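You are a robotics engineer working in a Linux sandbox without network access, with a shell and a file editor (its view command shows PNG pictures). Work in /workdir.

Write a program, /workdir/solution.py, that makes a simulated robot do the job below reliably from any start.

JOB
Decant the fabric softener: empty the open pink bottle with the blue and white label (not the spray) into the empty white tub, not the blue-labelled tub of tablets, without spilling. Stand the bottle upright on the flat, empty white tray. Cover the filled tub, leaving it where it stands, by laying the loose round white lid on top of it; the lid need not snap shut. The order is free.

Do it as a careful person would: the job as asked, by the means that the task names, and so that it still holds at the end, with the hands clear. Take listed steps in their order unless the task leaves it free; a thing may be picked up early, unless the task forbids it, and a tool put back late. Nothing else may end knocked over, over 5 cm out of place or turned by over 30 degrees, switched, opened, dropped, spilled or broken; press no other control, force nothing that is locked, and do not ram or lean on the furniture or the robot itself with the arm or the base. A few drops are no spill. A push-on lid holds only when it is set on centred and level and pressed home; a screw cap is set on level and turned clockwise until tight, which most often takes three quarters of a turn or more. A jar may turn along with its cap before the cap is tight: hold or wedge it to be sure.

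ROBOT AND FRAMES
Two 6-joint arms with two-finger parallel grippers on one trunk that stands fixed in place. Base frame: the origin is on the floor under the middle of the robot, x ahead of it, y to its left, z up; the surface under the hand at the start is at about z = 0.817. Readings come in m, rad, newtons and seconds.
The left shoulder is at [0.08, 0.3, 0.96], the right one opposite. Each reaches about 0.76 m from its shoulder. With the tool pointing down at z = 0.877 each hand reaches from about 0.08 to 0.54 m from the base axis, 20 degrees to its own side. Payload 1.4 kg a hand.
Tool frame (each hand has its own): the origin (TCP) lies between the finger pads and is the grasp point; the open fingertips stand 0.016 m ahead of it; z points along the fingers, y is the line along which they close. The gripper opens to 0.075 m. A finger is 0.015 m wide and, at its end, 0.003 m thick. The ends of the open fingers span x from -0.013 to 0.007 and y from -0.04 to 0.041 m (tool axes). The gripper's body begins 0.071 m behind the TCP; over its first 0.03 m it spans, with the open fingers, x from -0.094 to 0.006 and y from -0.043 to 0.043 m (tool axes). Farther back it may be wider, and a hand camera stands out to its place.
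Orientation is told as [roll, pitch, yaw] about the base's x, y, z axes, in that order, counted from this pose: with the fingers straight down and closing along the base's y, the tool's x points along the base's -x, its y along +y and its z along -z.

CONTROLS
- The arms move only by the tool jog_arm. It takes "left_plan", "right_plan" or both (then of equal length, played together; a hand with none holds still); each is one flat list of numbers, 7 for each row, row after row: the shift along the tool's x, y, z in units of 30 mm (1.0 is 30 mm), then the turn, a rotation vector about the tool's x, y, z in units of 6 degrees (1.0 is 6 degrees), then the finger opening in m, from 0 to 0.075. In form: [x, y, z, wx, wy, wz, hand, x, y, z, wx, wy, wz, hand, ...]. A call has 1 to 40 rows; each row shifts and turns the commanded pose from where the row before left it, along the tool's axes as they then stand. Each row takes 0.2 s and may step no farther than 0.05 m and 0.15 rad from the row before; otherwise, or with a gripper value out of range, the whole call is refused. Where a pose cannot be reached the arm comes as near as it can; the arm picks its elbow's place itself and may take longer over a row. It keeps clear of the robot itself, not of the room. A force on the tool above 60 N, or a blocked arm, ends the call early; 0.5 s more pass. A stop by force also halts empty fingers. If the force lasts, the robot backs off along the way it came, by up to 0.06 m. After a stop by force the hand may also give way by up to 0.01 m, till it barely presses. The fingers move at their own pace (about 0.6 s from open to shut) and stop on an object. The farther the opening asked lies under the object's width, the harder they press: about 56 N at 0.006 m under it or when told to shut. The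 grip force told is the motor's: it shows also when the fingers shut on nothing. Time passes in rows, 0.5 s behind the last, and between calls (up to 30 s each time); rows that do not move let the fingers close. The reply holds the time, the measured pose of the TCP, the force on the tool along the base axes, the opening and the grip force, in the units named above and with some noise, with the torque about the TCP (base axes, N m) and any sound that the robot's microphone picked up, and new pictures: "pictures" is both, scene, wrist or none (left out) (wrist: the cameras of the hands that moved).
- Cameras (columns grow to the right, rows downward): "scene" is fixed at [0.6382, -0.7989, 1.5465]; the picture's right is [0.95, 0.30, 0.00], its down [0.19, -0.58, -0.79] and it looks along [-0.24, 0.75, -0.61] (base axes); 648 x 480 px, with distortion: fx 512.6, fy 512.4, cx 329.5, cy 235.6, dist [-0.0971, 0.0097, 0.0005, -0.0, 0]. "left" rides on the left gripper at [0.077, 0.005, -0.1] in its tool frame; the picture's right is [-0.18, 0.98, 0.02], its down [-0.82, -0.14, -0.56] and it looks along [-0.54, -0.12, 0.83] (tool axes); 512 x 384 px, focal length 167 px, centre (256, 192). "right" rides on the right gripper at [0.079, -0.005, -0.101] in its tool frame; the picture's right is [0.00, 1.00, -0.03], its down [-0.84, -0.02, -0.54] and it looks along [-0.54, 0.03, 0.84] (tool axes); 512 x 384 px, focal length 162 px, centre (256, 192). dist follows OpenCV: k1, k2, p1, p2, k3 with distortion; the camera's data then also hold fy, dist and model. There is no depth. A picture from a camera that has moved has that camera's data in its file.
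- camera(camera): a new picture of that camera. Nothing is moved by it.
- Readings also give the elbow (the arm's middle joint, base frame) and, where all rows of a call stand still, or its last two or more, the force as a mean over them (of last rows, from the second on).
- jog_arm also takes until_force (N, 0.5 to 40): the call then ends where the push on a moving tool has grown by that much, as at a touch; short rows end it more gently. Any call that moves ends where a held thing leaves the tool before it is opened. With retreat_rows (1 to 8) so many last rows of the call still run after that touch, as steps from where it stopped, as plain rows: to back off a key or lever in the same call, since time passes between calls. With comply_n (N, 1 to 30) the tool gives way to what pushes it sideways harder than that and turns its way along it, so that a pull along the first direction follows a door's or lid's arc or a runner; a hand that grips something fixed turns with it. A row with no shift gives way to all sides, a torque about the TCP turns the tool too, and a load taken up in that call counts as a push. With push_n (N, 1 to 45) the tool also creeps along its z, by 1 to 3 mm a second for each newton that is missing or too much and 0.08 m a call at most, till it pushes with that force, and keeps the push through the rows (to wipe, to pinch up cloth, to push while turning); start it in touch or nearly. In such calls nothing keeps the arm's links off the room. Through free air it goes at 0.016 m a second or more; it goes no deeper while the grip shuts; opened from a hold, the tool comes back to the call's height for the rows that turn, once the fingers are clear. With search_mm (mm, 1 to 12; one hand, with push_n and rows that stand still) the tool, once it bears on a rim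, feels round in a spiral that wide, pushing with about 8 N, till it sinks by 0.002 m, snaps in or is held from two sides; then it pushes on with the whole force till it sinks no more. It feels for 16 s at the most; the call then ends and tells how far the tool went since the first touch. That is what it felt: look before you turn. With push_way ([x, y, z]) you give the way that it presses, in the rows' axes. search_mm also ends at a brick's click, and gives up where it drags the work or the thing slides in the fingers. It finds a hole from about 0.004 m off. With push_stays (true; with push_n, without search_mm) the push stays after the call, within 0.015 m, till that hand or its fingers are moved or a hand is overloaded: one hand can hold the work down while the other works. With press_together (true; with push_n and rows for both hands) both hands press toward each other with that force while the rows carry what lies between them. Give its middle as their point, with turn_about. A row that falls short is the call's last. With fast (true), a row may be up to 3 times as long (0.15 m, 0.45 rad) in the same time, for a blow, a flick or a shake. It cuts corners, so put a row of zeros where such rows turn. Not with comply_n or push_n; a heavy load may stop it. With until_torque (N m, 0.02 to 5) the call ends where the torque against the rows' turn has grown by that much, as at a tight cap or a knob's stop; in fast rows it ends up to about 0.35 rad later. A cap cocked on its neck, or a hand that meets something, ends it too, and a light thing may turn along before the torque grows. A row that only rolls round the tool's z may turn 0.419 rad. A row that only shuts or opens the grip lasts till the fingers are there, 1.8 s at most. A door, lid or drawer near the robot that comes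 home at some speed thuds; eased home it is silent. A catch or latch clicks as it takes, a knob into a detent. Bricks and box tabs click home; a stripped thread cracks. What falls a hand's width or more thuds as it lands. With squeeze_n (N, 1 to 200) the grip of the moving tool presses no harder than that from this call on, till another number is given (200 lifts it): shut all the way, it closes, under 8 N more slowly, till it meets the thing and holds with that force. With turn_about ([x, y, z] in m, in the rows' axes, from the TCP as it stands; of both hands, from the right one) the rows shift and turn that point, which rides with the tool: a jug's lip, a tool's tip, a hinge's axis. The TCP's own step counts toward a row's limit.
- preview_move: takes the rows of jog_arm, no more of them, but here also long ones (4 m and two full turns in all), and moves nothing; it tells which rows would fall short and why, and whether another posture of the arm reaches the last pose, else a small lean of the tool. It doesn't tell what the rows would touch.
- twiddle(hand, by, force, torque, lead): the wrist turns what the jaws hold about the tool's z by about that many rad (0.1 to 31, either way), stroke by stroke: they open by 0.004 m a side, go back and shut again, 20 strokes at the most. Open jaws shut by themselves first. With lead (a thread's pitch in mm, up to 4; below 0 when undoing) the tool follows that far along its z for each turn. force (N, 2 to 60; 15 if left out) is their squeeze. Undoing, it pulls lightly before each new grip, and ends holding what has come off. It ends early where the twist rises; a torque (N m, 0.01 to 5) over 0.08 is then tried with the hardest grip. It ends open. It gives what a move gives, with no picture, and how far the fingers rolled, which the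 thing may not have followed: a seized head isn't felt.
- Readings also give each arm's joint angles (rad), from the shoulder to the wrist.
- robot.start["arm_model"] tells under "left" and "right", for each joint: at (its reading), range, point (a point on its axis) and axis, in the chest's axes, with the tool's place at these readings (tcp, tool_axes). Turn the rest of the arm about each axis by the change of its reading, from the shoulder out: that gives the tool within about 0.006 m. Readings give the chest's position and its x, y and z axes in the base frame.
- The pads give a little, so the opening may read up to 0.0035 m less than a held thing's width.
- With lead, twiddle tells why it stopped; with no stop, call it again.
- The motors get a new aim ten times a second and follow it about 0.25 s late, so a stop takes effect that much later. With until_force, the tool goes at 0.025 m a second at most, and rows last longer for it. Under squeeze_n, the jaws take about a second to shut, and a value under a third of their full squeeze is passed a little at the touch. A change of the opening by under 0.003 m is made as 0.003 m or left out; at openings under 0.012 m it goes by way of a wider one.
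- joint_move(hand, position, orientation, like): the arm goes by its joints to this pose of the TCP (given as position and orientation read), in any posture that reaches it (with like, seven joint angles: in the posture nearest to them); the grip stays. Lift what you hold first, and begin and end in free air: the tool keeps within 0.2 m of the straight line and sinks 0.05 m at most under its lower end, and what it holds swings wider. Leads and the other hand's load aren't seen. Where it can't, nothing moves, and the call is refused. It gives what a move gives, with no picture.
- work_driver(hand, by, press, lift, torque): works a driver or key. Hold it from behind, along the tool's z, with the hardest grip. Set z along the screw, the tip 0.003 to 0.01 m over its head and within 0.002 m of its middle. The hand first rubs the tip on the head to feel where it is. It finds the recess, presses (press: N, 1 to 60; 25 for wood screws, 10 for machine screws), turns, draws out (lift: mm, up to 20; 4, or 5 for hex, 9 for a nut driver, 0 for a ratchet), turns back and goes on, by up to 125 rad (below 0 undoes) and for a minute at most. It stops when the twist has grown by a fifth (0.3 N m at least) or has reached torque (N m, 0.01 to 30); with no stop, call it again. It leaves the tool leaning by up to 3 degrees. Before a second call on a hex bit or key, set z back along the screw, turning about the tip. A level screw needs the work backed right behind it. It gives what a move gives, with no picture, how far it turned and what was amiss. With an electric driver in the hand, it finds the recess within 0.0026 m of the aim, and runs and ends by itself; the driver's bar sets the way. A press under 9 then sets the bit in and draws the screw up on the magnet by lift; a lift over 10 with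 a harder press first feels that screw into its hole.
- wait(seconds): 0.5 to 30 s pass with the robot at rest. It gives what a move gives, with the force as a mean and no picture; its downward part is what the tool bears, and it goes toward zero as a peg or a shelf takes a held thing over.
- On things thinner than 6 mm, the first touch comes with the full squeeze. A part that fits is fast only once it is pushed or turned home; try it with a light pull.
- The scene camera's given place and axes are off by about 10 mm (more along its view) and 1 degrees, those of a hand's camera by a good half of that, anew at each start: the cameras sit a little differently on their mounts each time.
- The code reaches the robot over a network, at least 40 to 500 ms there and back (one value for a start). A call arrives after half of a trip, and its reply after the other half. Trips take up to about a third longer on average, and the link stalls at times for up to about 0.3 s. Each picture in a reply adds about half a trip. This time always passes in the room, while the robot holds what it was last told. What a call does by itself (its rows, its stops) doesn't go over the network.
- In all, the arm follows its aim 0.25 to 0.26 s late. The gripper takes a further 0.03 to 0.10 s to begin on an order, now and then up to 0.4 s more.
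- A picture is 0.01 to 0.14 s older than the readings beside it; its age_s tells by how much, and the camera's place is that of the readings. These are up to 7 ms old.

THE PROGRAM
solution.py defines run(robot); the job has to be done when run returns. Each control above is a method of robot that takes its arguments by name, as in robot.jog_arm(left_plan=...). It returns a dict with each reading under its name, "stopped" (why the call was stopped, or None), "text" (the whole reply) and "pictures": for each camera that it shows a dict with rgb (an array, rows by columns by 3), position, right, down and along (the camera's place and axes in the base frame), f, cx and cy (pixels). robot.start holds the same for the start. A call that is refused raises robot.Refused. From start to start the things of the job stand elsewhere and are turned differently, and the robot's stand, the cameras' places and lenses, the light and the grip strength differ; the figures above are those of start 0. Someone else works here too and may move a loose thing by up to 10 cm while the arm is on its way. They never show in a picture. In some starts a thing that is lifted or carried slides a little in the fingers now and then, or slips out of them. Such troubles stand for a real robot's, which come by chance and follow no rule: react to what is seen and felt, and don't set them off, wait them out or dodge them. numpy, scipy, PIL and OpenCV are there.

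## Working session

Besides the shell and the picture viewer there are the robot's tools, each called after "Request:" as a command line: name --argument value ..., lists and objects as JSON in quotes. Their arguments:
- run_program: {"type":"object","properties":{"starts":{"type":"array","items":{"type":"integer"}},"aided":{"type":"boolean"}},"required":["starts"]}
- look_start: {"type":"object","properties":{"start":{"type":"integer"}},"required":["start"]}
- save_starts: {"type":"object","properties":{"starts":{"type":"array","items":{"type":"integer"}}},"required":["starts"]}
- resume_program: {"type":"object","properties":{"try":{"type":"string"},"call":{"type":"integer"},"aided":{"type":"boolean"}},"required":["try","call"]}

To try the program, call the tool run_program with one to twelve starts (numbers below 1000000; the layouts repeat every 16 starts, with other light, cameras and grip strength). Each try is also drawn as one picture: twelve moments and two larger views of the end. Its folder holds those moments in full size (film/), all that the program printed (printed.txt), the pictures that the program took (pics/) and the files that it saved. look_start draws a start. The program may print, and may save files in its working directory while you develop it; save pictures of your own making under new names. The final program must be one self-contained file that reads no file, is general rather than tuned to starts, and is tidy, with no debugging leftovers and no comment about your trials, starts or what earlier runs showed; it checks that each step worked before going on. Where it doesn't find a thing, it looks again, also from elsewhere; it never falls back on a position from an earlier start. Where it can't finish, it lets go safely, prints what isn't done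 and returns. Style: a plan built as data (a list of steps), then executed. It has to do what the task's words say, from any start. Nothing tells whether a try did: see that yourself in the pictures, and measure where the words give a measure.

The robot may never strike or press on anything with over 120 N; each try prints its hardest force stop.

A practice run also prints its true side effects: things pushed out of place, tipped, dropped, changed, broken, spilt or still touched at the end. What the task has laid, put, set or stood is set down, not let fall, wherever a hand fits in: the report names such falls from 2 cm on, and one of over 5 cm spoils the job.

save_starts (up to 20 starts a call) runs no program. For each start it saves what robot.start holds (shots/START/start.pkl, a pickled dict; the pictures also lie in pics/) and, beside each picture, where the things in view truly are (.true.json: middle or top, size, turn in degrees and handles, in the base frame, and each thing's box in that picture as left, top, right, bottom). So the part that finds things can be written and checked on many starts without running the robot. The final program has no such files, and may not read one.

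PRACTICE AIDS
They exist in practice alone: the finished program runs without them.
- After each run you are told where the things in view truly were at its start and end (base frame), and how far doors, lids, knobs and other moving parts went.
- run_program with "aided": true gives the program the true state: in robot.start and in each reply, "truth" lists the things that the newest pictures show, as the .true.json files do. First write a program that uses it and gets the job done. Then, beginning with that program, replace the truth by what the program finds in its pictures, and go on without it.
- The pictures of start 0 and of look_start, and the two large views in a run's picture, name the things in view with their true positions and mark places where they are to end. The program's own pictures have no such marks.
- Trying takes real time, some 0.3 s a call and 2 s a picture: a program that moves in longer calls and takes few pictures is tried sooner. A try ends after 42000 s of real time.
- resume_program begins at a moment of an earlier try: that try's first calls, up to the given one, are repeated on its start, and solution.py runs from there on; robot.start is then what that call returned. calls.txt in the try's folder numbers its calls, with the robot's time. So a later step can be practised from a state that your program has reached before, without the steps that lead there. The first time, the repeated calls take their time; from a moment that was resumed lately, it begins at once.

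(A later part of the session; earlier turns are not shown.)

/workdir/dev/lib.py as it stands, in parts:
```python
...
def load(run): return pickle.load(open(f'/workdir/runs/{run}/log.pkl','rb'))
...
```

View /workdir/v/pours_036.png

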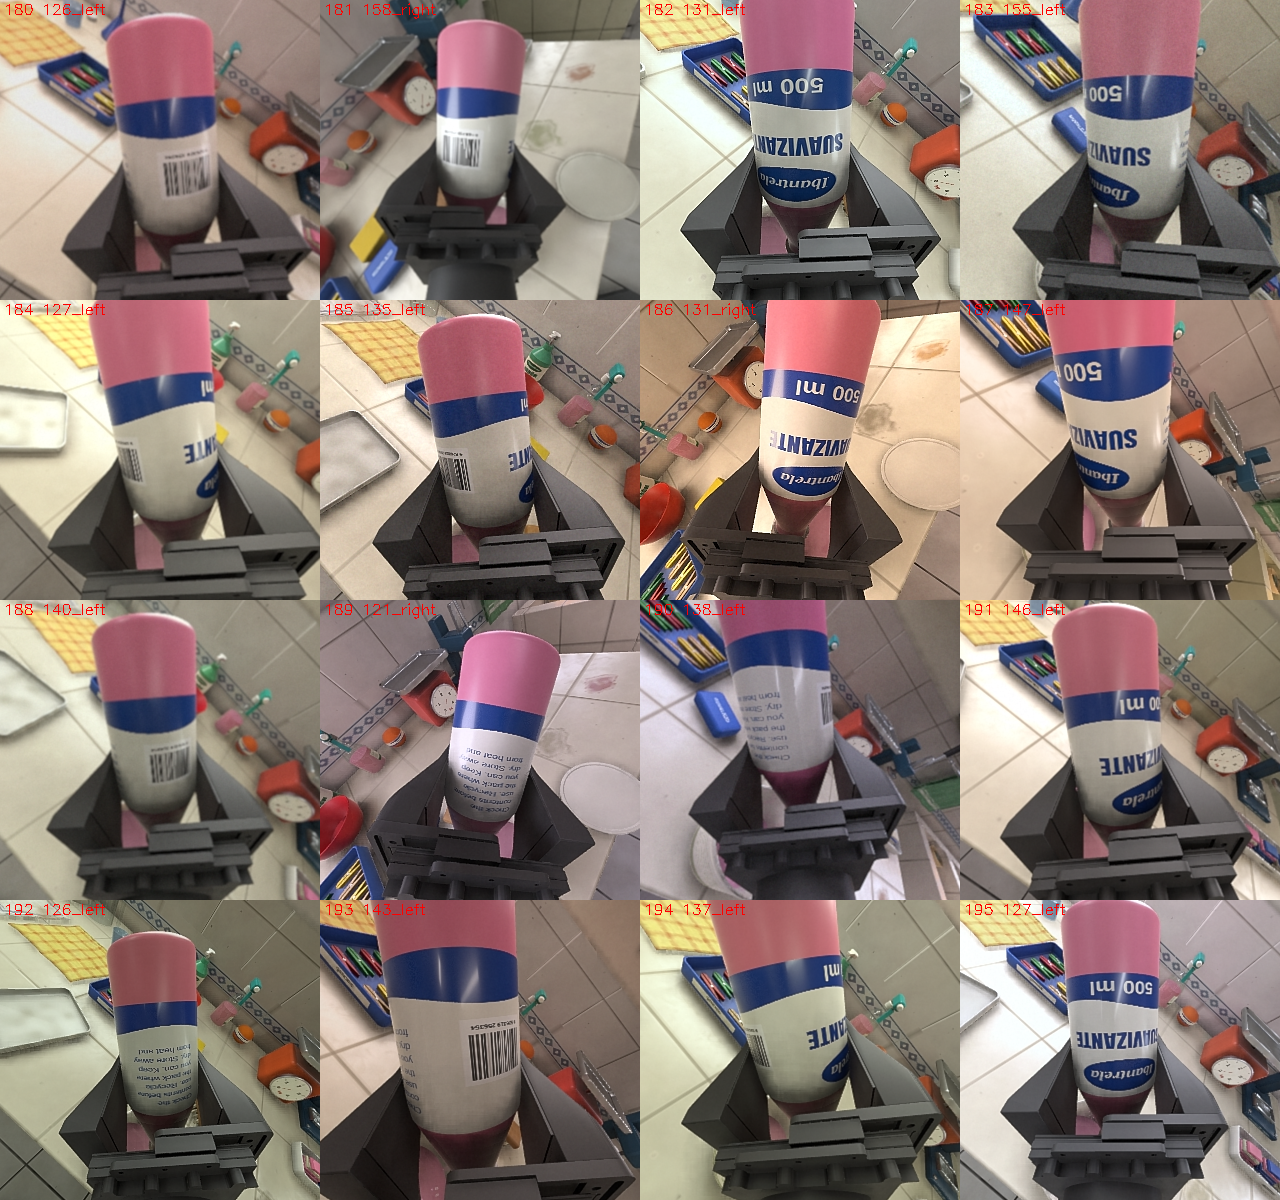

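```bash
cd /workdir && cat > /tmp/pours2.py <<'E'
import glob,cv2,json,numpy as np
T={180:(.533,-.047,.872),181:(.595,-.219,.87),182:(.573,-.022,.862),183:(.573,-.097,.862),184:(.516,-.044,.878),185:(.563,-.004,.869),186:(.589,-.207,.872),187:(.596,-.123,.877),188:(.569,-.06,.859),189:(.59,-.146,.863),190:(.549,-.187,.877),191:(.528,-.024,.874),192:(.509,-.071,.866),193:(.628,-.097,.859),194:(.634,-.05,.875),195:(.544,-.01,.869)}
tiles=[]
for r in sorted(glob.glob('runs/035_start*')+glob.glob('runs/036_start*')):
    calls=[l.split()[3] for l in open(r+'/calls.txt') if len(l.split())>3]
    w=max(i for i,c in enumerate(calls) if c=='wait')
    n=calls[:w].count('camera')
    pics=[p for p in sorted(glob.glob(r+'/pics/*.png')) if '/000_' not in p]
    f=pics[n-2]
    j=json.load(open(f[:-4]+'.json'))
    d=np.array(T[int(r[-3:])])+[0,0,.06]-j['position']; z=d@j['along']
    u=j['cx']+j['f']*(d@j['right'])/z; v=j['cy']+j['f']*(d@j['down'])/z
    s=-300/(2*j['f']*0.11/z)
    im=cv2.warpAffine(cv2.imread(f),np.array([[s,0,150-s*u],[0,s,150-s*v]]),(300,300),flags=cv2.INTER_CUBIC)
    cv2.putText(im,r[-3:]+' '+f.split('/')[-1][:-4],(3,14),0,0.5,(0,0,255),1)
    tiles.append(im)
cv2.imwrite('v/pours_side_036.png',np.vstack([np.hstack(tiles[i:i+4]) for i in range(0,16,4)]))
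E
python3 /tmp/pours2.py; cmp solution.py runs/036_start195/solution.py && echo unchanged
```

```text
unchanged
```

View /workdir/v/pours_side_036.png

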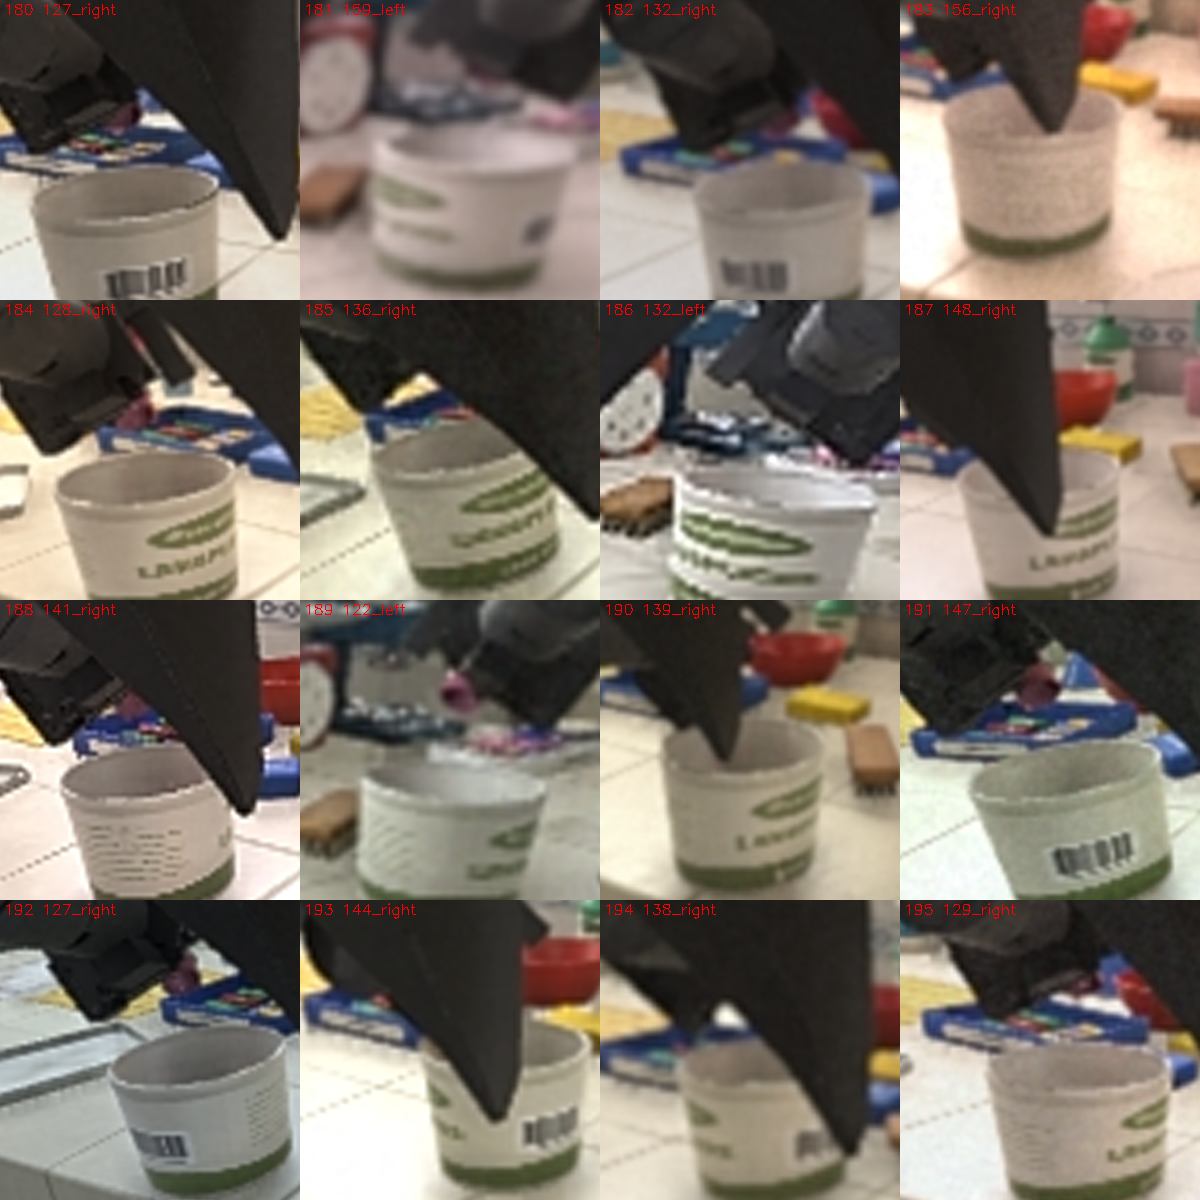

